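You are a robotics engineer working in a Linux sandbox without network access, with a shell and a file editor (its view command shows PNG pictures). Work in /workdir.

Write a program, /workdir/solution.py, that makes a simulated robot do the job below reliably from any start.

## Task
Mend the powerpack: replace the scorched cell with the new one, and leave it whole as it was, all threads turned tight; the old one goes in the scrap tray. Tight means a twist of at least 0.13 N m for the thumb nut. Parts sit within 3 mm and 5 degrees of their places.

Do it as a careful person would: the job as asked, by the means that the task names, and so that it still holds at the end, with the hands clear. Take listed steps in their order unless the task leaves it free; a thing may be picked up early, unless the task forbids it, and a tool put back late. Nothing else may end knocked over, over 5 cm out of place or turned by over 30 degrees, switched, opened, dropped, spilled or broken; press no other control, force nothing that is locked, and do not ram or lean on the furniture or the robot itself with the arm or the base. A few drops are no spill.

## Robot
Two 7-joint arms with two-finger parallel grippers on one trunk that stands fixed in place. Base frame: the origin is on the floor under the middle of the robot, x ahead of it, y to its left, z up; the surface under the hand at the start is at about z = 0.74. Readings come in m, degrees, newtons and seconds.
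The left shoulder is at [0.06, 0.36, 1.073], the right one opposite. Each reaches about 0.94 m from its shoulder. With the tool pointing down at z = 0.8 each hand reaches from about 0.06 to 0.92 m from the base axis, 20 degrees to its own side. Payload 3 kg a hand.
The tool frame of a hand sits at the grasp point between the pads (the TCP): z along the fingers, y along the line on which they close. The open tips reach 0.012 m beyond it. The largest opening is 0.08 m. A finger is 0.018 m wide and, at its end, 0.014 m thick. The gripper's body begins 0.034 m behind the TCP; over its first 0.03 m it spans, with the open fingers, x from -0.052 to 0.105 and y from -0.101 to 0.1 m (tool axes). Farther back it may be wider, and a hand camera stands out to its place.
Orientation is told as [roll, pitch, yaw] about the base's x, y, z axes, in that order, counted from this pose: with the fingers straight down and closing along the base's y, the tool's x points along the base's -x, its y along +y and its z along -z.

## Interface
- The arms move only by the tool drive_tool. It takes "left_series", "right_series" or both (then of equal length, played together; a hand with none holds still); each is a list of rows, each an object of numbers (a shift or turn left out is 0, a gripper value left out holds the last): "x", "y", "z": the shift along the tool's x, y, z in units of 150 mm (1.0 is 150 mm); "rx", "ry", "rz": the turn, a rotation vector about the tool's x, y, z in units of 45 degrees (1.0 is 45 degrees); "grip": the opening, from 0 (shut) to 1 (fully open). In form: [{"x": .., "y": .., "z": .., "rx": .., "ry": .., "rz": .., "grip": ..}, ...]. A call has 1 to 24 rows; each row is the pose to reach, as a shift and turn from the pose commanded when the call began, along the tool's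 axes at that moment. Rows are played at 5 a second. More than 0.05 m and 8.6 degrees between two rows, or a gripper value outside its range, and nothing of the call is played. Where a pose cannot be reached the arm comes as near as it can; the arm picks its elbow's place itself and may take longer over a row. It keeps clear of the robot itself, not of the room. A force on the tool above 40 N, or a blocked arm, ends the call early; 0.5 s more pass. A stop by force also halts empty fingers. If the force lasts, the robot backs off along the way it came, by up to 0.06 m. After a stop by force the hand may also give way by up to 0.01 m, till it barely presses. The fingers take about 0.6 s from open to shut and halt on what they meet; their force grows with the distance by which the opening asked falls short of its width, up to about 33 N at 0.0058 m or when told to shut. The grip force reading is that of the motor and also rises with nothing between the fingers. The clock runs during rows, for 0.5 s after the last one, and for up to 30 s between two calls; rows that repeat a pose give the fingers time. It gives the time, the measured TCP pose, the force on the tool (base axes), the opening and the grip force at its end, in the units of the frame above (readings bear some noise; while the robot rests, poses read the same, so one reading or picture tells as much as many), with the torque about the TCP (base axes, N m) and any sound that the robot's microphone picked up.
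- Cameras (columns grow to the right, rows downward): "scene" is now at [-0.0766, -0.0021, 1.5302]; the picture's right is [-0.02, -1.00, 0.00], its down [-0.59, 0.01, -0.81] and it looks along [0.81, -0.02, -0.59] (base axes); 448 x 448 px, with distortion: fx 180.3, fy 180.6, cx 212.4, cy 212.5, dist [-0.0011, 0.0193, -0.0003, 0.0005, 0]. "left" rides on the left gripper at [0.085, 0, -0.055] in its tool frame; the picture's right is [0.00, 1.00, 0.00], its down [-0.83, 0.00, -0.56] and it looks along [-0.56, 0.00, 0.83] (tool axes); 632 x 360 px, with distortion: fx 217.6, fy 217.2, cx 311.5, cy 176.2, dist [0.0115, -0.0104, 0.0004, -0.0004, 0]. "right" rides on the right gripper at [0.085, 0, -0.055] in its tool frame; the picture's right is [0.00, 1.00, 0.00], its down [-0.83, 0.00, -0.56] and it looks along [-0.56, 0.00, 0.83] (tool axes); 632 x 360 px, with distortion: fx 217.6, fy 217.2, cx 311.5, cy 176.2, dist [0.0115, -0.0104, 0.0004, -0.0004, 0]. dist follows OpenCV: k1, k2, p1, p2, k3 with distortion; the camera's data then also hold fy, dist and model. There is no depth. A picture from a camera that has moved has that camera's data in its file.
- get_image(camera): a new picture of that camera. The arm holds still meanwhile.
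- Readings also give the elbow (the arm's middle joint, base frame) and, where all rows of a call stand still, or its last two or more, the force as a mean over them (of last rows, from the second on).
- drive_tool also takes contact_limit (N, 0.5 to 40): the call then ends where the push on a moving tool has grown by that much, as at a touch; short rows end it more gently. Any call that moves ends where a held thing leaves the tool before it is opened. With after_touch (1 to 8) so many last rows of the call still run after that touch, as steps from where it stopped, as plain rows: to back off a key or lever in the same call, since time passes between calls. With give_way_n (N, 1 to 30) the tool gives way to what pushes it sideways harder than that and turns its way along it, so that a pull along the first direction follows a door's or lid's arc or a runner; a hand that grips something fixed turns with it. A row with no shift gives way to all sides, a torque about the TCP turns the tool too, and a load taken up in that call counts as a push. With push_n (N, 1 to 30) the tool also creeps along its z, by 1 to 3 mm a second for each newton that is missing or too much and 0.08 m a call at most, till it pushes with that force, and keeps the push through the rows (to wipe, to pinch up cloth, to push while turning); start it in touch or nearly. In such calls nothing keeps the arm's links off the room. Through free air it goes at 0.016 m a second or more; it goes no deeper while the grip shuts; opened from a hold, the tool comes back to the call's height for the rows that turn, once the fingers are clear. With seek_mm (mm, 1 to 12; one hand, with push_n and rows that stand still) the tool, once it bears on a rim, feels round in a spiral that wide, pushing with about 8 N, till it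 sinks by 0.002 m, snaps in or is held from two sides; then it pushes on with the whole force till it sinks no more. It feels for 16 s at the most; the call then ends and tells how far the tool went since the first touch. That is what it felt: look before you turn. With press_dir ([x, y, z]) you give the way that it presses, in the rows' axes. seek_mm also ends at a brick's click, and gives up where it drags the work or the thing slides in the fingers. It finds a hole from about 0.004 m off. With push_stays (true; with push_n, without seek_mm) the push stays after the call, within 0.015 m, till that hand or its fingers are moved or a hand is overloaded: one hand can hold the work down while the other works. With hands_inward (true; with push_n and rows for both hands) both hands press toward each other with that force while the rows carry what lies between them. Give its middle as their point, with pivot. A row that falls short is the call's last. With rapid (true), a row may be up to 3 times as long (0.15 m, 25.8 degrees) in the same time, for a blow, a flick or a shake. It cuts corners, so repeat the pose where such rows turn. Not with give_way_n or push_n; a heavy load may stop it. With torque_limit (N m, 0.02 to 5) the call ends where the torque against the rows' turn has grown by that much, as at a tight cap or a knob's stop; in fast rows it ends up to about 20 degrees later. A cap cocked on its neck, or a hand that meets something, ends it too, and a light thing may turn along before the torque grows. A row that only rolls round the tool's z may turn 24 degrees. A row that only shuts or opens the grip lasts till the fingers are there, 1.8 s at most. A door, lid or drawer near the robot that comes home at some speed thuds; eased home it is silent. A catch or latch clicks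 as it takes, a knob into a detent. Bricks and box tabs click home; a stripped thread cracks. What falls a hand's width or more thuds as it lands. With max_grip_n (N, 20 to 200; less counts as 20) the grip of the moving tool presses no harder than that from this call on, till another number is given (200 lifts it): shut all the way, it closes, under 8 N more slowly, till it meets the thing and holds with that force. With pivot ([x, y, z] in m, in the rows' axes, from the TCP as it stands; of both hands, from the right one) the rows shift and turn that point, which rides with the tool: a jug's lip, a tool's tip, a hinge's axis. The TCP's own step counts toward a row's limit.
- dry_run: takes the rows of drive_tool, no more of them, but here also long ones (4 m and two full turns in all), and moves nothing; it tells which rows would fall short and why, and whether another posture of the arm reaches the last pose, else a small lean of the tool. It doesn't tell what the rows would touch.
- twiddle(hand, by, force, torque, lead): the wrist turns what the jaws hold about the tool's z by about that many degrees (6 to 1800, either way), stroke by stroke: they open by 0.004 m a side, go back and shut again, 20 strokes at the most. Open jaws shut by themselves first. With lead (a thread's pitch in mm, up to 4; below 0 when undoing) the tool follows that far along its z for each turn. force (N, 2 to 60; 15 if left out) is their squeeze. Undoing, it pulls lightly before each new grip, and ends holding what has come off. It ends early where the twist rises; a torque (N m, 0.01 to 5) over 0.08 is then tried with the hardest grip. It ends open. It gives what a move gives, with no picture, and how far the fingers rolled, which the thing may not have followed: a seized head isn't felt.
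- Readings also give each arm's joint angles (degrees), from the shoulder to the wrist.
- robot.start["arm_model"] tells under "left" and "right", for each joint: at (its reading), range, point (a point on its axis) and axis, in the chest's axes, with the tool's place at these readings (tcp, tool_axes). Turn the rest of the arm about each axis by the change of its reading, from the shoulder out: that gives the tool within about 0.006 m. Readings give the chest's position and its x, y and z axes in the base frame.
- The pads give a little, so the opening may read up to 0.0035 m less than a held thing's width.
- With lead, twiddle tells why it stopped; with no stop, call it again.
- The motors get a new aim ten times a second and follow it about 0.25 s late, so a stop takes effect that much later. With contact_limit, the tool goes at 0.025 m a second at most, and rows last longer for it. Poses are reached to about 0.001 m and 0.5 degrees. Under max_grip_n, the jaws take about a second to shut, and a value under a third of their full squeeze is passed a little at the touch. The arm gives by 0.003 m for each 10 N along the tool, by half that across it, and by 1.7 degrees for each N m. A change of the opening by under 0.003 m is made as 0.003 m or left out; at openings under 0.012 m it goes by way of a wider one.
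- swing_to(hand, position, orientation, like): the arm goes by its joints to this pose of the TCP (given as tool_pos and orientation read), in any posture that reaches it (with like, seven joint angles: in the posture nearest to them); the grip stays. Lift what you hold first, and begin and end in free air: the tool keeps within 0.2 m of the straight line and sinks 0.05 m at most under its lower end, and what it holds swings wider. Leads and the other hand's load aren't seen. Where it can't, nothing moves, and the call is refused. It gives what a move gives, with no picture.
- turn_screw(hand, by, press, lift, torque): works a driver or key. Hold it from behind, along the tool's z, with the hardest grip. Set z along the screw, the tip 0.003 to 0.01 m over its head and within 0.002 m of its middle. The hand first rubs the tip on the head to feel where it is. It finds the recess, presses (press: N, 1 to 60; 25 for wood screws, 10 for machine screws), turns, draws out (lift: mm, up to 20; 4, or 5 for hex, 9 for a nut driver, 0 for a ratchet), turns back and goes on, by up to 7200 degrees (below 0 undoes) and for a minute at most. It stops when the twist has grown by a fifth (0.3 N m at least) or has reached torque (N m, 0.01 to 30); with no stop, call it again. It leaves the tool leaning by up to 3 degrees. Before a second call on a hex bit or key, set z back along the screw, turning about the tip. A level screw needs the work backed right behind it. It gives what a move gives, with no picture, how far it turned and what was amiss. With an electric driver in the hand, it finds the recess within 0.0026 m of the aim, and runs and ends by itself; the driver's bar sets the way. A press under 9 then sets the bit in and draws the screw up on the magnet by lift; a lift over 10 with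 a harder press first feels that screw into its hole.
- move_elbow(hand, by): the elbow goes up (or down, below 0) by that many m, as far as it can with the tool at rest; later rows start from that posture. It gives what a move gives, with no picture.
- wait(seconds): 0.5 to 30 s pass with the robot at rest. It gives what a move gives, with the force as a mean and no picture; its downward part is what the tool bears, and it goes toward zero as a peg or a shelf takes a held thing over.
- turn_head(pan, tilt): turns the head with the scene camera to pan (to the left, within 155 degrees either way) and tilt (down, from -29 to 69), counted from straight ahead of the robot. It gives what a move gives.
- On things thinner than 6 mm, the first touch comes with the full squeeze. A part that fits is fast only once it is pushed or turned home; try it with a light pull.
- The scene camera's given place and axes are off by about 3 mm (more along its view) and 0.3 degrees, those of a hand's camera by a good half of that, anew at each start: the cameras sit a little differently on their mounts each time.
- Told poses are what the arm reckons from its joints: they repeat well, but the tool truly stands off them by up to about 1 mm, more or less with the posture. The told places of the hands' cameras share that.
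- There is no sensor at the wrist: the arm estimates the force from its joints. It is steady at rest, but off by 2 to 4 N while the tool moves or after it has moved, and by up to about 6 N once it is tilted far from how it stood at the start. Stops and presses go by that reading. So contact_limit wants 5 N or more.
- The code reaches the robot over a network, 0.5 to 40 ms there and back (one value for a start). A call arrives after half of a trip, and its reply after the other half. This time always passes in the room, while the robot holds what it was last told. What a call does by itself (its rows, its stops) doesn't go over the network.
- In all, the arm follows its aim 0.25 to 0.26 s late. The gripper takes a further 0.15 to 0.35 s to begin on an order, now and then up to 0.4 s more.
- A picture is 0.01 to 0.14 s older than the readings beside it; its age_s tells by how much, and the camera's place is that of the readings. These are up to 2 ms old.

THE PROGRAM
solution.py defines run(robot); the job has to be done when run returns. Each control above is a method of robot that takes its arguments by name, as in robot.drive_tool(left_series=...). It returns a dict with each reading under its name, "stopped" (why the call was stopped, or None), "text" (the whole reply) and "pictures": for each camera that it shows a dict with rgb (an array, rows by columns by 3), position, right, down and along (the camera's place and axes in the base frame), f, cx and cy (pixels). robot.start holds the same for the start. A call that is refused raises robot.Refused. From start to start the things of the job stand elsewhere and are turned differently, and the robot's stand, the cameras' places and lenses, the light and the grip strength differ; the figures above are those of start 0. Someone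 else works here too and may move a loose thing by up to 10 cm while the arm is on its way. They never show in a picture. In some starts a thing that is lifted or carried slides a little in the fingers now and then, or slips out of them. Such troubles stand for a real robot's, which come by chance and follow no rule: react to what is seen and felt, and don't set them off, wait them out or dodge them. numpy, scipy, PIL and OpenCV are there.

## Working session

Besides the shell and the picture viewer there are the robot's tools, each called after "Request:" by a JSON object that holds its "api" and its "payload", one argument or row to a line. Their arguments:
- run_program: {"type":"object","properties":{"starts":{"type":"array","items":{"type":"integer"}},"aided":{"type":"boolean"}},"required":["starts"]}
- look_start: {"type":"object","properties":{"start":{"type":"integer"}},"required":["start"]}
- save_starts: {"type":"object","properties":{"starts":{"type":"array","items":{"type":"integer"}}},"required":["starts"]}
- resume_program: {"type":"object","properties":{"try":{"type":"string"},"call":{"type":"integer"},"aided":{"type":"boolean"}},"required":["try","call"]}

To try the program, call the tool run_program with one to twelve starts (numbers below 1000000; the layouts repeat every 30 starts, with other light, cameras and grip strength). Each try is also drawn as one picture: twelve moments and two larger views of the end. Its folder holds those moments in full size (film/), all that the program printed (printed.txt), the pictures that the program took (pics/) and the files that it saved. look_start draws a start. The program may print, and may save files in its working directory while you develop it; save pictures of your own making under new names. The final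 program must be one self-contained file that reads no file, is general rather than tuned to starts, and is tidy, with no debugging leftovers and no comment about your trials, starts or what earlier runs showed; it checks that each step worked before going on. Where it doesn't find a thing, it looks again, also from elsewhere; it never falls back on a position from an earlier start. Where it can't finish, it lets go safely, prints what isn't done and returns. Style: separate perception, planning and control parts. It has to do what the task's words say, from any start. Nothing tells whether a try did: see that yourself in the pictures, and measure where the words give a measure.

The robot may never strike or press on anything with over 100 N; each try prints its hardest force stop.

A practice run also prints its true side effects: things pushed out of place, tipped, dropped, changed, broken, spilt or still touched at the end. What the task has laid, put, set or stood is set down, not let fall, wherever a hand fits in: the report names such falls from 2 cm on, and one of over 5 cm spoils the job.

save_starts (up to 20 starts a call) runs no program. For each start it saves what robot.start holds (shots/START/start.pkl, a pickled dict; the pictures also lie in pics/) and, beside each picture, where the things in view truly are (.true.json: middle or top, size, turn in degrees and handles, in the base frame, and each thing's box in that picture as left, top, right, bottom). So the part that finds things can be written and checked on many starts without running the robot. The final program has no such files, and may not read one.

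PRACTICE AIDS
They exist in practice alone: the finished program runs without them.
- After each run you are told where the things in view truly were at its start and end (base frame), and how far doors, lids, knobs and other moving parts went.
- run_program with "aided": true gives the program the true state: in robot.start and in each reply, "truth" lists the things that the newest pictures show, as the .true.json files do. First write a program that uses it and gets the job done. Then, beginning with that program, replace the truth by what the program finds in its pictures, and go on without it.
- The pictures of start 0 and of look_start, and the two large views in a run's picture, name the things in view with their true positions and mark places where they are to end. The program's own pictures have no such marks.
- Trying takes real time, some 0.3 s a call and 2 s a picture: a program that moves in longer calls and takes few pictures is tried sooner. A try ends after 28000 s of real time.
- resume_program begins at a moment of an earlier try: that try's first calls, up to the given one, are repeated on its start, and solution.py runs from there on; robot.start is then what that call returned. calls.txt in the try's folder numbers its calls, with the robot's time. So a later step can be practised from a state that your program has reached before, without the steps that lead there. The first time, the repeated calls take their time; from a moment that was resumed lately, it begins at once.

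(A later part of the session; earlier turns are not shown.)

```bash
cd /workdir && ls && ls src dev && wc -l src/*.py && cat mk.sh && cat src/00_head.py src/10_geometry.py
```

```text
__pycache__
brief.sh
dev
mk.sh
mont.py
old
pics
runs
shots
solution.py
src
start0
tab.py
v
dev:
base.py
c1.py
c2.py
e1.py
e10.py
e11.py
e2.py
e3.py
e4.py
e5.py
e6.py
e7.py
e8.py
e9.py
ed.py
f1.py
f2.py
g1.py
g2.py
g3.py
g4.py
g5.py
g6.py
hand0.py
holds.py
hook.py
l1.py
l2.py
l3.py
m1.py
m2.py
n1.py
n2.py
n3.py
n4.py
o1.py
o2.py
o3.py
o4.py
ph.py
show.py
t1.py
t2.py
t3.py
t4.py
t5.py
t6.py
t7.py
t8.py
t9.py
tools.py
tr.py
u1.py
u2.py
u3.py
u4.py
u5.py
u6.py
u7.py
u8.py
u9.py
v1.py
v2.py
v3.py
v4.py
v5.py
w1.py
w2.py
w3.py
w4.py
x1.py
x2.py
x_cell.py
x_chaos.py
x_flip.py
x_grip.py
x_nuts.py
x_photo.py
x_res.py
x_samples.py
x_stud.py
x_turn.py
x_twist.py

src:
00_head.py
10_geometry.py
20_percept.py
30_plan.py
40_control.py
50_job.py
   20 src/00_head.py
  411 src/10_geometry.py
  320 src/20_percept.py
  272 src/30_plan.py
  172 src/40_control.py
  560 src/50_job.py
 1755 total
#!/bin/sh
cd /workdir; cat src/*.py > solution.py
[ "$1" = dev ] && cat dev/hook.py $2 >> solution.py
python3 -m py_compile solution.py && wc -l solution.py
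"""Replace the scorched cell of the powerpack and close the pack again.

Parts of this file:
  geometry    poses, and the sizes, shapes and colours of the things
  perception  finds the things in the pictures of the hand cameras
  planning    chooses free places and ways to hold the hand
  control     moves the arms and works the fingers
  the job     the steps in their order, each with its check
"""

import copy
from collections import Counter
from functools import partial
from itertools import product

import cv2
import numpy as np
from scipy import ndimage
from scipy.spatial.transform import Rotation

# ======================================================================== geometry
# Lengths are in m and angles in degrees. A pose is [x, y, z, roll, pitch, yaw]. A thing's own frame
# has its origin in the middle of its underside and x along its length. A hand's frame has its origin
# at the TCP, z from the fingertips toward the wrist, and the camera on the side of -x.

TABLE = 0.74
ENDS = (-1, 1)
STUD_X, STUD_TOP = 0.063, 0.099
SOCKET_X = (-0.0338, -0.0113, 0.0113, 0.0338)
SOCKET_FLOOR, HOLDER_TOP = 0.008, 0.030
CELL_RADIUS, CELL_NECK, CELL_TOP = 0.0088, 0.058, 0.065
FRAME_SEAT, FRAME_HEIGHT = 0.066, 0.009
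LID_SEAT, LID_HEIGHT = 0.075, 0.015
NUT_SEAT, NUT_HEIGHT, NUT_RADIUS = 0.090, 0.013, 0.01025
COLLAR_HEIGHT, COLLAR_RADIUS = 0.0033, 0.0055
TRAY_FLOOR = 0.004
THREAD_PITCH, THREAD_LENGTH = 0.0008, 0.005


def turned(roll, pitch, yaw):
    """The rotation by these angles about the x, y and z axes, in that order."""
    angles = np.radians([roll, pitch, yaw])
    (cr, cp, cy), (sr, sp, sy) = np.cos(angles), np.sin(angles)
    return np.array([[cy * cp, cy * sp * sr - sy * cr, cy * sp * cr + sy * sr],
                     [sy * cp, sy * sp * sr + cy * cr, sy * sp * cr - cy * sr],
                     [-sp, cp * sr, cp * cr]])


def nearest_turn(angle, wanted, period):
    """The angle, changed by whole periods so that it lies nearest to the wanted one."""
    return angle + period * np.round((wanted - angle) / period)


def at(x=0.0, y=0.0, z=0.0, roll=0.0, pitch=0.0, yaw=0.0):
    return np.array([x, y, z, roll, pitch, yaw], float)


def to_base(pose, points):
    """Points given in the frame of the pose, in the frame in which the pose is given."""
    return np.asarray(points, float) @ turned(*pose[3:]).T + pose[:3]


def to_own(pose, points):
    return (np.asarray(points, float) - pose[:3]) @ turned(*pose[3:])


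def pose_of(position, axes):
    roll, pitch, yaw = np.degrees([np.arctan2(axes[2, 1], axes[2, 2]), np.arcsin(np.clip(-axes[2, 0], -1, 1)),
                                   np.arctan2(axes[1, 0], axes[0, 0])])
    return at(*position, roll, pitch, nearest_turn(yaw, 90, 360))


def compose(frame, pose):
    """A pose given in the frame, in the frame in which that is given."""
    return pose_of(to_base(frame, pose[:3]), turned(*frame[3:]) @ turned(*pose[3:]))


def relative(frame, pose):
    return pose_of(to_own(frame, pose[:3]), turned(*frame[3:]).T @ turned(*pose[3:]))


def tilt(pose):
    """The angle between the pose's z and the z of the frame in which it is given."""
    return np.degrees(np.arccos(np.clip(turned(*pose[3:])[2, 2], -1, 1)))


def apart(one, other):
    """The level distance of two poses or places."""
    return np.linalg.norm(np.asarray(one)[..., :2] - np.asarray(other)[..., :2], axis=-1)


def unit(vectors):
    return vectors / np.maximum(np.linalg.norm(vectors, axis=-1, keepdims=True), 1e-12)


def lattice(xs, ys, zs):
    return np.stack(np.meshgrid(xs, ys, zs, indexing="ij"), axis=-1).reshape(-1, 3)


def ring(radius, z, x=0.0, count=12):
    angle = np.linspace(0, 2 * np.pi, count, endpoint=False)
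    return np.stack([x + radius * np.cos(angle), radius * np.sin(angle), np.full(count, z)], axis=1)


def border(length, width, z, count=28):
    """Points all round a level rectangle."""
    steps = np.linspace(0, 2 * (length + width), count, endpoint=False)
    corners = np.cumsum([0, length, width, length, width])
    x, y = np.interp(steps, corners, [-1, 1, 1, -1, -1]), np.interp(steps, corners, [-1, -1, 1, 1, -1])
    return np.stack([x * length / 2, y * width / 2, np.full(count, z)], axis=1)


class Solid:
    """A part of a thing. Its `trait` is what it has more of than its surroundings in a picture
    (None: it only hides others); `rim` uses the edge of the end in view instead of its silhouette."""

    SPACING = 0.002

    def __init__(self, x, low, high, trait, rim):
        self.x, self.low, self.high, self.trait, self.rim = x, low, high, trait, rim

    @staticmethod
    def _span(start, ray, low, high):
        ray = np.where(np.abs(ray) < 1e-9, 1e-9, ray)
        a, b = (low - start) / ray, (high - start) / ray
        return np.minimum(a, b), np.maximum(a, b)

    def hides(self, eye, points, margin):
        """Which points lie behind this solid, grown by the margin."""
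        ray = points - eye
        enter, leave = self._span(eye[2], ray[:, 2], self.low - margin, self.high + margin)
        side_enter, side_leave = self._side_span(eye[:2] - (self.x, 0.0), ray[:, :2], margin)
        enter, leave = np.maximum(enter, side_enter), np.minimum(leave, side_leave)
        return (enter < leave) & (leave > 0) & (enter < 1 - 2 * abs(margin) / np.linalg.norm(ray, axis=1))


class Box(Solid):
    def __init__(self, length, width, low, high, trait, rim=False, rounding=0.0):
        super().__init__(0.0, low, high, trait, rim)
        self.half = np.array([length, width, high - low]) / 2
        self.rounding = rounding
        self.hull = lattice([-length / 2, length / 2], [-width / 2, width / 2], [low, high])

    def _side_span(self, start, ray, margin):
        enter, leave = self._span(start, ray, -self.half[:2] - margin, self.half[:2] + margin)
        return enter.max(axis=1), leave.min(axis=1)

    def outline(self, eye):
        """Points of the outline as seen from the eye, its direction there and the way outward."""
        middle, core, axes = np.array([0.0, 0.0, (self.low + self.high) / 2]), self.half - self.rounding, np.eye(3)
        strokes = []
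        for along, a, b in ((0, 1, 2), (1, 0, 2), (2, 0, 1)):
            steps = np.arange(-core[along] + self.SPACING, core[along] - self.SPACING / 2, self.SPACING)
            for sign_a, sign_b in ((1, 1), (1, -1), (-1, 1), (-1, -1)):
                face_a, face_b = sign_a * axes[a], sign_b * axes[b]
                corner = middle + core * (face_a + face_b)
                if self.rim:
                    wanted, outward = b == 2 and sign_b > 0, face_a
                else:
                    wanted, outward = (face_a @ (eye - corner)) * (face_b @ (eye - corner)) < 0, face_a + face_b
                if wanted and len(steps):
                    points = corner + steps[:, None] * axes[along]
                    normal = unit(np.cross(axes[along], eye - points))
                    normal *= np.sign(normal @ outward)[:, None]
                    strokes.append((points + self.rounding * normal, np.tile(axes[along], (len(steps), 1)), normal))
        return [np.concatenate(column) for column in zip(*strokes)]


class Drum(Solid):
    def __init__(self, x, radius, low, high, trait, rim=False):
        super().__init__(x, low, high, trait, rim)
        self.radius = radius
        self.hull = np.concatenate([ring(radius, low, x), ring(radius, high, x)])

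    def _side_span(self, start, ray, margin):
        a, b = np.maximum((ray ** 2).sum(axis=1), 1e-12), ray @ start
        root = np.sqrt(np.maximum(b * b - a * (start @ start - (self.radius + margin) ** 2), 0.0))
        return (-b - root) / a, (-b + root) / a

    def outline(self, eye):
        """Points of the outline as seen from the eye, its direction there and the way outward."""
        axis, up = np.array([self.x, 0.0, 0.0]), np.array([0.0, 0.0, 1.0])
        angle = np.linspace(0, 2 * np.pi, max(12, int(8 * self.radius / self.SPACING)), endpoint=False)
        spoke = np.stack([np.cos(angle), np.sin(angle), 0 * angle], axis=1)
        facing = spoke @ (eye - axis) > self.radius
        strokes = []
        for height, end_seen in ((self.high, eye[2] > self.high), (self.low, eye[2] < self.low)):
            wanted = np.full(len(angle), end_seen) if self.rim else facing != end_seen
            strokes.append((axis + self.radius * spoke[wanted] + height * up, np.cross(up, spoke[wanted]), spoke[wanted]))
        distance = np.linalg.norm((eye - axis)[:2])
        if not self.rim and distance > self.radius:
            heights = np.arange(self.low + self.SPACING, self.high - self.SPACING / 2, self.SPACING)
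            for sign in (-1, 1):
                side = np.arctan2(eye[1], eye[0] - self.x) + sign * np.arccos(self.radius / distance)
                normal = np.tile([np.cos(side), np.sin(side), 0.0], (len(heights), 1))
                strokes.append((axis + self.radius * normal + heights[:, None] * up, np.tile(up, (len(heights), 1)), normal))
        return [np.concatenate(column) for column in zip(*strokes)]


class Crest(Drum):
    """A shiny drum that lies with its x upward. It mirrors the table but for its crest, whose ends show."""

    def outline(self, eye):
        spoke = ring(1.0, 0.0, count=int(10 * self.radius / self.SPACING))
        spoke = np.tile(spoke[spoke @ unit(unit(eye * (1, 1, 0)) + (1.0, 0.0, 0.0)) > 0.75], (2, 1))
        outward = np.repeat([[0.0, 0.0, -1.0], [0.0, 0.0, 1.0]], len(spoke) // 2, axis=0)
        return self.radius * spoke + np.where(outward > 0, self.high, self.low) * (0, 0, 1), np.cross(outward, spoke), outward


def nut_shape(x=0.0, low=0.0, trait="grey", lying=False):
    neck, top = low + COLLAR_HEIGHT, low + NUT_HEIGHT
    disc = Crest(x, NUT_RADIUS, neck, top, trait) if lying else Drum(x, NUT_RADIUS, neck, top, trait, rim=True)
    return [disc, Drum(x, 0.0024, low, top, "dark", rim=True)]


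def cell_shape(x=0.0, low=0.0, sleeve="green", cap="grey"):
    return [Drum(x, CELL_RADIUS, low + 0.001, low + CELL_NECK, sleeve),
            Drum(x, CELL_RADIUS, low + CELL_NECK, low + CELL_TOP, cap, rim=cap == "dark")]


def frame_shape(low=0.0):
    return [Box(0.146, 0.034, low, low + FRAME_HEIGHT, "red")]


def lid_shape(low=0.0):
    return [Box(0.1563, 0.044, low - 0.001, low + LID_HEIGHT, "dark", rounding=0.0019)]


def end_marks(colour, least, length, width, z):
    """Marks just inside both ends of a level rectangle."""
    return [(colour, least, lattice(end * (length / 2 - np.array([0.004, 0.008])), np.linspace(-0.4, 0.4, 5) * width, [z]))
            for end in ENDS]


class Thing:
    """A thing of the job. Its pose is where it was last seen; None while it is in a hand or in its place
    on the pack. It is `lost` as long as it has to be looked for, and `strayed` from a fall till it has
    been set down upright again.

    period     the turn after which it has the same outline; 0 if it is round
    rest       the height of its origin and its pitch as it lies
    play       how far each part of its pose may be from a guess
    trust      how much a sight of it counts, next to one in its usual state
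    shape      its solids
    marks      (colour, least share, points): what a picture has to show where it is
    details    more such marks, which have to be in full view once it is placed exactly
    surround   the colour that shows around it
    underside  the shapes that show on top if it is upside down
    width      its size between the fingers
    hold_at    the height of the TCP over its underside when it is held
    waist      the height over its underside at which it is held if it has fallen over
    leans      the pitches of the hand that picks it up and sets it down to stand it up"""

    period, hold_at, trust, details, surround, underside = 0, 0.0135, 1.0, (), "ground", None
    rest, play = (TABLE, 0.0), (0.02, 0.02, 0, 0, 0, 20)

    def __init__(self, name):
        self.name, self.pose, self.lost, self.strayed = name, None, False, False

    @property
    def hull(self):
        return np.concatenate([solid.hull for solid in self.shape])

    @property
    def relief(self):
        """The corners of each block that a hand has to keep out of."""
        return [solid.hull for solid in self.shape]

    @property
    def middle(self):
        return to_base(self.pose, (self.hull.min(axis=0) + self.hull.max(axis=0)) / 2)

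    @property
    def floor(self):
        """The height of its lowest point."""
        return to_base(self.pose, self.hull)[:, 2].min()

    def but(self, **changes):
        twin = copy.copy(self)
        vars(twin).update(changes)
        return twin

    def states(self):
        """The thing in each state in which it may be met."""
        return [self]


class Nut(Thing):
    """A knurled disc on a collar. Its steel mirrors the table, so only what faces upward shows."""

    width, hold_at, waist, leans, play = 2 * NUT_RADIUS, 0.014, 0.0076, (-30.0, 45.0), (0.02, 0.02, 0, 0, 0, 0)
    shape = nut_shape()

    def states(self):
        """Upright; after a fall also upside down or on its side, and on the pack's lid as well."""
        on_table, on_lid = self._states_on(TABLE, "steel", "grey", "ground"), self._states_on(TABLE + NUT_SEAT, "pale", "pale", "no pale")
        return on_table + on_lid if self.strayed else on_table[:1]

    def _states_on(self, floor, colour, trait, surround):
        def flat(height, pitch, disc, hole, radius):
            return self.but(
                rest=(floor + height, pitch), shape=nut_shape(trait=trait), surround=surround,
                marks=((colour, 0.6, ring(radius, disc)), ("no " + colour, 0.5, ring(0.018, 0.008))),
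                details=(("hole", 0.5, ring(0.0003, hole, count=4)), ("no hole", 0.6, ring(radius, disc)),
                         ("no " + colour, 0.55, ring(0.015, disc))))

        crest = partial(lattice, [0.0095], np.linspace(-0.004, 0.004, 5))
        lying = self.but(
            rest=(floor + NUT_RADIUS, -90.0), shape=nut_shape(trait="pale", lying=True), surround=surround,
            play=(0.004, 0.004, 0, 0, 0, 30), trust=0.65, details=(("no hole", 0.0, crest([0.008])),),
            marks=((colour, 0.45, crest([0.005, 0.008, 0.011])), ("no " + colour, 0.4, crest([0.0, 0.016])),
                   ("no " + colour, 0.6, ring(0.018, 0.005)[:, ::-1] + (0.0, 0.0, 0.008))))
        return [flat(0.0, 0.0, NUT_HEIGHT, NUT_HEIGHT, 0.0068), flat(NUT_HEIGHT, -180.0, COLLAR_HEIGHT, 0.0, 0.0082), lying]


class Cell(Thing):
    width, hold_at, waist, leans, play = 2 * CELL_RADIUS, 0.063, 0.05, (-20.0, 70.0), Nut.play
    SLEEVE = np.concatenate([ring(0.005, z, count=4) for z in (0.006, 0.018, 0.03)])
    CAP = lattice([0.003, 0.006], [-0.003, 0.0, 0.003], [0.0625])
    AROUND = ("ground", 0.3, ring(0.018, 0.02))
    shape = lying_shape = cell_shape()
    marks = lying_marks = (("green", 0.35, SLEEVE), ("pale", 0.25, CAP), AROUND)

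    def states(self):
        """Upright, or lying with its x upward."""
        return [self, self.but(rest=(TABLE + CELL_RADIUS, -90.0), shape=self.lying_shape, marks=self.lying_marks, play=Thing.play, trust=0.85)]


class ScorchedCell(Cell):
    """Its sleeve is brown and sooty; its cap is black on top and pale at the side."""

    shape, lying_shape = cell_shape(sleeve="dark", cap="dark"), cell_shape(sleeve="foreign", cap="pale")
    marks = (("brown", 0.35, Cell.SLEEVE), ("no ground", 0.25, Cell.CAP), Cell.AROUND)
    lying_marks = (("no ground", 0.2, Cell.SLEEVE), ("rust", 0.04, Cell.SLEEVE), ("steel", 0.2, Cell.CAP), Cell.AROUND,
                   *(("no table", 0.4, ring(0.004, z, count=8)) for z in (0.016, 0.024, 0.032, 0.04, 0.048)))


class Plate(Thing):
    """A flat part that goes over the studs."""

    period, colour, rests = 180, None, (0.0,)

    def states(self):
        """Level; after a fall also askew on something else, and partly hidden."""
        length, width, top = np.ptp(self.hull[:, 0]), self.width, self.hull[:, 2].max()
        askew = self.but(
            play=(0.02, 0.02, 0.008, 10, 5, 20), trust=0.75, surround="no " + self.colour,
            marks=((self.colour, 0.6, border(0.10, 0.7 * width, top, 10)), *end_marks(self.colour, 0.4, length, width, top),
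                   ("no " + self.colour, 0.5, border(length + 0.024, width + 0.026, top, 14))))
        return ([self.but(rest=(TABLE + height, 0.0)) for height in self.rests]
                + [askew.but(rest=(TABLE + height, 0.0)) for height in (0.006, 0.018, LID_SEAT) if self.strayed])


class Frame(Plate):
    width, colour = 0.034, "orange"
    shape = frame_shape()
    marks = (("orange", 0.7, border(0.10, 0.026, FRAME_HEIGHT, 10)), *end_marks("orange", 0.5, 0.146, 0.034, FRAME_HEIGHT),
             ("no orange", 0.7, border(0.17, 0.06, FRAME_HEIGHT, 14)))
    underside = [Drum(x, 0.0093, FRAME_HEIGHT, FRAME_HEIGHT, "dark", rim=True) for x in SOCKET_X]


class Lid(Plate):
    """Its lettering is on the side of its +x. The frame may cling to it and then lies under it."""

    width, colour, rests = 0.044, "dark", (0.0, FRAME_HEIGHT)
    shape = lid_shape()
    marks = (("dark", 0.7, border(0.10, 0.034, LID_HEIGHT, 10)), *end_marks("dark", 0.6, 0.156, 0.044, LID_HEIGHT),
             ("wood", 0.4, border(0.18, 0.07, LID_HEIGHT, 14)))
    underside = [Drum(x, 0.004, LID_HEIGHT, LID_HEIGHT, "gold", rim=True) for x in SOCKET_X]
    LETTERING = lattice(np.linspace(0.004, 0.036, 17), np.linspace(-0.011, 0.011, 12), [LID_HEIGHT])


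class Tray(Thing):
    period = 180
    shape = [Box(0.100, 0.075, 0.0, 0.025, "red", rounding=0.002)]
    relief = [lattice([-0.05, 0.05], [-0.0375, 0.0375], [TRAY_FLOOR]),
              *(lattice([end * 0.05], [-0.0375, 0.0375], [0.025]) for end in ENDS),
              *(lattice([-0.05, 0.05], [end * 0.0375], [0.025]) for end in ENDS)]
    marks = (("red", 0.5, border(0.05, 0.04, 0.015, 8)), ("red", 0.6, border(0.09, 0.065, 0.025)),
             ("no red", 0.5, border(0.116, 0.091, 0.025)))

    def contains(self, thing, pose):
        middle = to_own(self.pose, to_base(pose, thing.hull).mean(axis=0))
        return abs(middle[0]) < 0.045 and abs(middle[1]) < 0.033


def studs(pack_pose):
    return to_base(pack_pose, [[end * STUD_X, 0.0, 0.0] for end in ENDS])


class Pack(Thing):
    """The powerpack with what is on it: `cells` tells for each filled socket whether its cell is
    scorched, `nuts` for each end with a nut how high that stands above its seat."""

    period = 180

    def __init__(self, name):
        super().__init__(name)
        self.frame = self.lid = True
        self.cells, self.nuts = dict.fromkeys(range(len(SOCKET_X)), False), dict.fromkeys(ENDS, 0.0)

    def states(self):
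        """With the lid on top, with the frame on top, and open."""
        return [self.but(lid=lid, frame=frame, nuts={}) for lid, frame in ((True, self.frame), (False, True), (False, False))]

    @property
    def shape(self):
        solids = [Box(0.154, 0.0546, 0.0, SOCKET_FLOOR, "pale", rim=True), Box(0.104, 0.030, SOCKET_FLOOR, HOLDER_TOP, "dark")]
        for end in ENDS:
            solids += [Drum(end * STUD_X, 0.0045, SOCKET_FLOOR, 0.045, None), Drum(end * STUD_X, 0.0025, 0.045, STUD_TOP, None)]
        for socket, scorched in self.cells.items():
            traits = ("dark", "dark") if scorched else ("green", None if self.frame else "pale")
            solids += cell_shape(SOCKET_X[socket], SOCKET_FLOOR, *traits)
        for end, rise in self.nuts.items():
            solids += nut_shape(end * STUD_X, NUT_SEAT + rise, "pale")
        if self.lid:
            return solids + [Box(0.146, 0.034, FRAME_SEAT, LID_SEAT, None)] + lid_shape(LID_SEAT)
        return solids + (frame_shape(FRAME_SEAT) if self.frame else [])

    @property
    def marks(self):
        plate = end_marks("no ground", 0.6, 0.154, 0.054, SOCKET_FLOOR)
        if self.lid:
            nuts = [("pale", 0.4, ring(0.0068, NUT_SEAT + NUT_HEIGHT + rise, end * STUD_X, 8)) for end, rise in self.nuts.items()]
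            return [("dark", 0.7, border(0.08, 0.034, NUT_SEAT, 10)), *nuts, *end_marks("dark", 0.25, 0.156, 0.05, NUT_SEAT),
                    ("wood", 0.15, border(0.18, 0.07, NUT_SEAT, 14)), *plate]
        if self.frame:
            return [("orange", 0.6, border(0.10, 0.026, LID_SEAT, 10)), *end_marks("orange", 0.4, 0.146, 0.034, LID_SEAT), *plate]
        tops = [ring(0.006, SOCKET_FLOOR + CELL_TOP, SOCKET_X[socket], 6) for socket, scorched in self.cells.items() if not scorched]
        return [("no wood", 0.75, border(0.10, 0.04, SOCKET_FLOOR, 10)), ("pale", 0.4, np.concatenate(tops)), *plate]
```

```bash
cd /workdir && cat src/20_percept.py
```

```text
# ====================================================================== perception

SURE = 0.4


def ramp(values, low, high):
    return np.clip((values - low) / (high - low), 0.0, 1.0)


class View:
    """One picture of a hand camera, taken with the hand at `frame`. `mount` is the shift and the turn,
    in its own axes, by which the camera is off its told place on the hand."""

    EYE = np.array([-0.085, 0.0, 0.055])
    AXES = np.array([[0.0, 1.0, 0.0], [0.82687, 0.0, 0.56239], [0.56239, 0.0, -0.82687]])

    def __init__(self, picture, frame, mount, gap):
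        self.frame, self.mount = frame.copy(), mount.copy()
        self.focal = np.array([picture["f"], picture.get("fy", picture["f"])])
        self.centre = np.array([picture["cx"], picture["cy"]]) - 0.5
        self.lens = picture.get("dist", [0.0] * 5)
        rgb = np.asarray(picture["rgb"], np.float32)
        self.clear = self._beside_fingers(rgb.shape[:2], gap)
        self._read_colours(rgb)

    def _beside_fingers(self, size, gap):
        clear = np.ones(size, np.uint8)
        inner = gap / 2 * self.focal[0] / 0.118 - 5
        for side in (-1, 1):
            corners = np.array([(inner, 52), (inner + 58, 52), (inner + 175, 190), (inner + 20, 190), (inner, 125)])
            cv2.fillPoly(clear, [np.int32(self.centre + corners * (side, 1))], 0)
        clear[:2], clear[-14:], clear[:, :2], clear[:, -2:] = 0, 0, 0, 0
        return clear.astype(np.float32)

    def _read_colours(self, rgb):
        """Traits (for edges) and shares from 0 to 1 (for areas), with the wood as the colour standard."""
        smooth = cv2.GaussianBlur(rgb, (0, 0), 0.7)
        r, g, b = np.log(smooth + 8).transpose(2, 0, 1)
        wood = (r - g > 0.05) & (r - g < 0.4) & (g - b > 0.2) & (g - b < 0.8) & (g > np.log(70)) & (self.clear > 0)
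        if wood.mean() > 0.03:
            smooth *= np.array([190.0, 156.0, 103.0], np.float32) / np.median(smooth[wood], axis=0)
        red, green, blue = smooth.transpose(2, 0, 1)
        r, g, b = np.log(smooth + 8).transpose(2, 0, 1)
        self.traits = {"dark": -red, "pale": 1.5 * blue - 0.6 * red, "green": 1.6 * (green - 0.8 * red - 0.2 * blue),
                       "red": 1.5 * (red - 1.25 * green), "gold": red - blue, "grey": -150 * np.ptp([r, g, b], axis=0)}
        brightest = smooth.max(axis=2)
        self.shares = {
            "dark": ramp(brightest, 115, 85) * ramp(r - g, 0.45, 0.3) * ramp(g - r, 0.3, 0.15),
            "pale": ramp(blue, 65, 95) * ramp(r - b, 0.38, 0.22) * ramp(np.abs(r - g), 0.25, 0.15),
            "steel": ramp(blue, 30, 45) * ramp(r - b, 0.47, 0.37) * ramp(np.abs(r - g), 0.25, 0.15),
            "hole": ramp(ndimage.grey_closing(b, 9) - b, 0.05, 0.15),
            "green": ramp(g - r, -0.04, 0.1) * ramp(g - b, 0.1, 0.22),
            "red": np.maximum(ramp(r - g, 0.5, 0.75) * ramp(g - b, 0.45, 0.3), ramp(r - g, 0.26, 0.36) * ramp(g - b, 0.22, 0.14)),
            "orange": ramp(r - g, 0.44, 0.56) * ramp(g - b, 0.24, 0.34),
            "brown": ramp(brightest, 115, 90) * ramp(r - g, 0.15, 0.28) * ramp(g - b, 0.1, 0.25),
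            "rust": ramp(brightest, 165, 140) * ramp(r - g, 0.26, 0.36) * ramp(r - g, 0.75, 0.6) * ramp(g - b, 0.15, 0.25),
            "wood": ramp(r - g, 0.04, 0.1) * ramp(r - g, 0.42, 0.34) * ramp(g - b, 0.16, 0.24) * ramp(g - b, 0.85, 0.75)
            * ramp(green, 50, 65),
        }
        unlike_wood = np.minimum(np.hypot(r - g - 0.19, g - b - 0.39), 0.3)
        self.traits["foreign"] = 250 * unlike_wood * (1 - self.shares["red"]) - 0.4 * red
        self.shares["ground"] = np.maximum(self.shares["wood"], self.shares["red"])
        self.shares["table"] = self.shares["wood"] * ramp(green, 90, 100)

    def in_hand(self):
        """The same view, in the frame of the hand."""
        twin = copy.copy(self)
        twin.frame = at()
        return twin

    def without(self, points):
        """The same view, less what lies within the outline of these points."""
        twin = copy.copy(self)
        twin.clear = self.clear * ~self.silhouette(points, 4)
        return twin

    def placed(self, change=0.0):
        """The camera's place and its axes (as rows), with a change of its mount."""
        mount = self.mount + change
        return to_base(self.frame, self.EYE + mount[:3] @ self.AXES), turned(*mount[3:]) @ self.AXES @ turned(*self.frame[3:]).T

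    def project(self, points, change=0.0):
        eye, axes = self.placed(change)
        local = (points - eye) @ axes.T
        depth = np.maximum(local[..., 2], 1e-4)
        x, y = np.clip(local[..., 0] / depth, -1.7, 1.7), np.clip(local[..., 1] / depth, -1.1, 1.1)
        k1, k2, p1, p2, k3 = self.lens
        r2 = x * x + y * y
        radial = 1 + r2 * (k1 + r2 * (k2 + r2 * k3))
        bent = np.stack([x * radial + 2 * p1 * x * y + p2 * (r2 + 2 * x * x),
                         y * radial + p1 * (r2 + 2 * y * y) + 2 * p2 * x * y], axis=-1)
        return bent * self.focal + self.centre

    @staticmethod
    def sample(image, pixels):
        if pixels.size == 0:
            return np.zeros(pixels.shape[:-1], np.float32)
        grid = pixels.astype(np.float32).reshape(pixels.shape[0], -1, 2)
        return cv2.remap(image, grid, None, cv2.INTER_LINEAR, borderValue=0).reshape(pixels.shape[:-1])

    def share(self, colour, points, in_view=0.45):
        """How much of a colour (or "no" colour) shows at each set of points; nan where too few are in view."""
        u, v = np.moveaxis(np.rint(self.project(points)).astype(int), -1, 0)
        pixels = np.clip(v, 0, self.clear.shape[0] - 1), np.clip(u, 0, self.clear.shape[1] - 1)
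        seen = self.clear[pixels]
        share = (self._shown(colour, pixels) * seen).sum(axis=-1) / np.maximum(seen.sum(axis=-1), 1)
        return np.where(seen.mean(axis=-1) > in_view, share, np.nan)

    def _shown(self, colour, pixels):
        share = self.shares[colour.removeprefix("no ")][pixels]
        return 1 - share if colour.startswith("no ") else share

    def silhouette(self, points, grown=0):
        """The pixels within the outline of these points, grown by so many."""
        mask = np.zeros(self.clear.shape, np.uint8)
        cv2.fillConvexPoly(mask, cv2.convexHull(np.int32(np.rint(self.project(points) * 8))), 1, shift=3)
        return cv2.dilate(mask, cv2.getStructuringElement(cv2.MORPH_ELLIPSE, (2 * grown + 1,) * 2)) > 0

    def halo(self, colour, points):
        """How much of a colour shows just outside the outline of these points."""
        around = self.silhouette(points, 5) & ~self.silhouette(points, 2) & (self.clear > 0)
        return float(self._shown(colour, around).mean()) if around.any() else 0.0


class Edges:
    """The outline of a shape in one view, and where the picture shows it within `reach` pixels."""

    FAINT, STRONG = 3.0, 12.0

    def __init__(self, view, shape, pose, change, reach):
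        self.view = view
        eye = view.placed(change)[0]
        own_eye = to_own(pose, eye)
        found = []
        for solid in (solid for solid in shape if solid.trait):
            points, along, outward = solid.outline(own_eye)
            seen = np.ones(len(points), bool)
            for other in (other for other in shape if other is not solid and other.high > other.low):
                seen &= ~other.hides(own_eye, points, 0.0008 if solid.high <= other.low + 1e-6 or other.trait is None else -0.0003)
            pixels, ahead, beside = (view.project(to_base(pose, points + 1e-4 * way), change) for way in (0, along, outward))
            normal = unit((ahead - pixels)[:, ::-1] * (1, -1))
            normal *= np.sign((normal * (beside - pixels)).sum(axis=1))[:, None]
            seen &= view.sample(view.clear, pixels) > 0.99
            length = np.linalg.norm(ahead - pixels, axis=1) * Solid.SPACING / 1e-4
            offset, strength = self._search(view.traits[solid.trait], pixels[seen], normal[seen], reach)
            found.append((points[seen], pixels[seen], normal[seen], offset, strength, np.clip(length[seen] / 2, 0.1, 1.0)))
        self.points, self.pixels, self.normal, self.offset, self.strength, self.size = map(np.concatenate, zip(*found))

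    def _search(self, trait, pixels, normal, reach):
        steps = np.arange(-reach - 1.5, reach + 1.6, 0.5)
        line = pixels[:, None] + steps[:, None] * normal[:, None]
        aside = normal[:, None, ::-1] * (1, -1)
        inside = self.view.sample(self.view.clear, line) > 0.99
        profile = sum(self.view.sample(trait, line + shift * aside) for shift in (-1, 0, 1)) / 3
        fall = (profile[:, :-4] - profile[:, 4:]) / 2 * (inside[:, :-4] & inside[:, 4:])
        steps = steps[2:-2]
        peak = (fall[:, 1:-1] >= fall[:, :-2]) & (fall[:, 1:-1] > fall[:, 2:])
        merit = np.sqrt(np.maximum(fall[:, 1:-1], 0)) * peak * (1 - 0.5 * (steps[1:-1] / reach) ** 2)
        best, rows = merit.argmax(axis=1) + 1, np.arange(len(pixels))
        before, top, after = (fall[rows, best + shift] for shift in (-1, 0, 1))
        offset = steps[best] + 0.25 * (before - after) / np.minimum(before - 2 * top + after, -1e-6)
        return np.clip(offset, -reach, reach), ramp(top, self.FAINT, self.STRONG) * (merit[rows, best - 1] > 0)

    def misfit(self, pose, change):
        moved = self.view.project(to_base(pose, self.points), change) - self.pixels
        return (moved * self.normal).sum(axis=1) - self.offset


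class Fit:
    """The pose at which a shape's outline lies on the edges of the views.

    `free` tells how far each part of the pose may be from the guess, `mount_free` the same for the
    camera's mount. `support` is the share of the outline that the pictures bear out."""

    NUDGE = np.array([1e-4] * 3 + [0.02] * 3 + [1e-4] * 3 + [0.02] * 3)

    def __init__(self, views, shape, guess, free=Thing.play, mount_free=(0,) * 6, reaches=(9, 6, 4, 3, 2)):
        start = np.concatenate([guess, np.zeros(6)])
        spread = np.concatenate([free, mount_free]).astype(float)
        state, used = start.copy(), np.flatnonzero(spread)
        for reach in (*reaches, None):
            edges = [Edges(view, shape, state[:6], state[6:], reach or 2) for view in views]
            strength, size = (np.concatenate([getattr(e, name) for e in edges]) for name in ("strength", "size"))

            def misfit(values):
                return np.concatenate([e.misfit(values[:6], values[6:]) for e in edges])

            error = misfit(state)
            if reach is None or not len(error) or not len(used):
                continue
            slopes = np.stack([(misfit(state + self.NUDGE * np.eye(12)[k]) - error) / self.NUDGE[k] for k in used], axis=1)
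            slopes, off, step = slopes * spread[used], (state - start)[used] / spread[used], np.zeros(len(used))
            for width in reach * np.array([2.0, 1.2, 0.8, 0.6, 0.6]):
                weight = strength * size * np.clip(1 - ((error + slopes @ step) / width) ** 2, 0, 1) ** 2
                weighted = slopes.T * weight
                step = -np.linalg.solve(weighted @ slopes + np.eye(len(used)), weighted @ error + off)
            state[used] += step * spread[used]
        self.pose, self.mount_change, self.edges = state[:6], state[6:], edges
        self.seen = float(size.sum())
        self.support = float((size * np.sqrt(strength) * (np.abs(error) < 1.2)).sum() / max(self.seen, 8.0))


def marked_poses(view, thing, places):
    """The best few poses over these places of the table at which the view shows the thing's marks."""
    marks, (height, pitch) = thing.marks, thing.rest
    colour, least, points = marks[0]
    anchor = points.mean(axis=0) * (bool(pitch), 0, 1)
    anchors = np.column_stack([places, np.full(len(places), height + (turned(0.0, pitch, 0.0) @ anchor)[2])])
    anchors = anchors[view.share(colour, anchors[:, None] + points[::3] * 0.3 - anchor * 0.3) >= least / 2]
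    (period, count), found, kept = (360, 12) if pitch == -90 else (thing.period, 4), [], []
    for yaw in np.arange(0, period, 7.5) if period else [0.0]:
        axes = turned(0.0, pitch, yaw)
        origins, score = anchors - axes @ anchor, np.zeros(len(anchors))
        for mark_colour, mark_least, mark_points in marks:
            share = view.share(mark_colour, origins[:, None] + mark_points @ axes.T)
            origins, score = origins[share >= mark_least], (score + share)[share >= mark_least]
        found += [(score[k], at(*origins[k], 0.0, pitch, yaw)) for k in np.argsort(-score)[:60]]
    for _, pose in sorted(found, key=lambda entry: -entry[0]):
        if len(kept) < count and all(apart(pose, other) > 0.009 or abs(pose[5] - other[5]) > 20 for other in kept):
            kept.append(pose)
    return kept


def recognise(view, thing, guess, reaches=(9, 6, 4, 3, 2)):
    """How surely the view shows the thing near the guessed pose (0: not at all), and its pose there."""
    fit = Fit([view], thing.shape, guess, thing.play, reaches=reaches)
    short = (any(view.share(colour, to_base(fit.pose, points)) < least for colour, least, points in thing.marks)
             or not all(view.share(colour, to_base(fit.pose, points), 0.8) >= least for colour, least, points in thing.details))
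    halo = view.halo(thing.surround, to_base(fit.pose, thing.hull))
    return (0.0 if short or fit.seen < 8 or halo < 0.3 else thing.trust * fit.support * np.sqrt(halo)), fit.pose


def open_places(view, state, places, others):
    """Those of the places at which the thing can lie in this state, and where the view does not show
    one of the others that may be taken for it."""
    height = state.rest[0]
    if height < TABLE + HOLDER_TOP:
        alike = [other for other in others if isinstance(other, Pack) or not (state.period or other.period)]
        for other, hull in ((other, hull) for other in alike for hull in other.relief):
            view = view.without(to_base(other.pose, hull))
    else:
        pack = next((other for other in others if isinstance(other, Pack) and other.lid != bool(state.period)), None)
        if pack is None:
            return places[:0]
        places = places[(np.abs(to_own(pack.pose, places)[:, :2]) < (0.078, 0.024)).all(axis=1)]
        for end, rise in pack.nuts.items():
            view = view.without(to_base(pack.pose, ring(NUT_RADIUS, NUT_SEAT + NUT_HEIGHT + rise, end * STUD_X)))
    return places[~np.isnan(view.share("wood", places[:, None] + (0.0, 0.0, height + 0.012 - TABLE)))]


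def detect(view, thing, places, others):
    """The surest sight of the thing over these places of the table, as `recognise` gives it."""
    sights = [recognise(view, state, guess, (6, 4, 3, 2)) for state in thing.states()
              for guess in marked_poses(view, state, open_places(view, state, places, others)[:, :2])]
    sureness, pose = max(sights, key=lambda sight: sight[0], default=(0.0, None))
    if sureness >= SURE and thing.strayed and thing.underside and shows_underside(view, thing, pose):
        pose = at(*to_base(pose, [0.0, 0.0, thing.hull[:, 2].max()]), -pose[3], pose[4] - 180, pose[5])
    return sureness, pose


def shows_underside(view, thing, pose):
    return Fit([view], thing.underside, pose, (0.003, 0.004, 0, 0, 0, 2), reaches=(5, 4, 3, 2)).support > 0.6


def read_pack(view, pack):
    """The pack as the view shows it at its pose, with what is on it."""
    seen = max(pack.states(), key=lambda state: recognise(view, state, pack.pose, (3, 2))[0])
    if seen.lid:
        rises = {end: read_nut(view, pack.pose, end) for end in ENDS}
        seen.nuts = {end: rise for end, rise in rises.items() if rise is not None}
    elif not seen.frame:
        seen.cells = read_sockets(view, pack.pose)
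    seen.pose = Fit([view], seen.shape, pack.pose, reaches=(3, 2)).pose
    return seen


def read_nut(view, pack_pose, end):
    """How high the nut at this end stands above its seat; None if there is none."""
    seat = compose(pack_pose, at(end * STUD_X, 0.0, NUT_SEAT))
    fit = Fit([view], nut_shape(trait="pale"), seat + at(z=0.003), (0.0004, 0.0004, 0.01, 0, 0, 0), reaches=(6, 4, 3, 2))
    there = fit.support > 0.4 and view.share("pale", to_base(fit.pose, ring(0.0068, NUT_HEIGHT))) > 0.5
    return fit.pose[2] - seat[2] if there else None


def read_sockets(view, pack_pose):
    """For each socket that holds a cell, whether that is scorched."""
    cells = {}
    for socket, x in enumerate(SOCKET_X):
        core = to_base(pack_pose, lattice([x - 0.003, x, x + 0.003], [0.0], np.linspace(0.026, 0.04, 6)))
        top = to_base(pack_pose, ring(0.006, SOCKET_FLOOR + CELL_TOP, x))
        if view.share("green", core) > 0.3 and view.share("pale", top) > 0.4:
            cells[socket] = False
        elif view.share("brown", core) > 0.35:
            cells[socket] = True
    return cells


def frame_shows(view, pack_pose):
    """Whether a low view from the side shows the frame under the lid."""
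    side = np.sign(to_own(pack_pose, view.placed()[0])[1]) * Frame.width / 2
    bands = [lattice(np.linspace(-0.06, 0.06, 25), [side], [FRAME_SEAT + z]) for z in (0.0, 0.0015, 0.003, 0.0045)]
    return np.nanmax(view.share("orange", to_base(pack_pose, np.array(bands)))) > 0.3


def lettered_way(view, lid_pose):
    """The lid's pose, turned so that the lettering is on the side of its +x."""
    ways = [lid_pose, compose(lid_pose, at(yaw=180))]
    return max(ways, key=lambda pose: view.sample(view.traits["pale"], view.project(to_base(pose, Lid.LETTERING))).mean())


def read_hold(view, thing, hold):
    """The pose of a held thing in the frame of the hand: the former one, unless it has clearly slid."""
    firm = (0.0003, 0.0005, 0.0002, 0, 0, 0)
    free = (0.004, 0.0005, 0.003, 0.5, 5, 2) if thing.period else (0.0003, 0.0005, 0.004, 0, 0, 0)
    stayed = Fit([view.in_hand()], thing.shape, hold, firm, reaches=(2,))
    slid = Fit([view.in_hand()], thing.shape, hold, free, reaches=(16, 11, 7, 4, 3, 2))
    moved = np.abs(to_base(slid.pose, thing.hull) - to_base(hold, thing.hull)).max()
    return slid.pose if moved > 0.0015 and slid.support > max(stayed.support + 0.15, 0.45) else hold
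```

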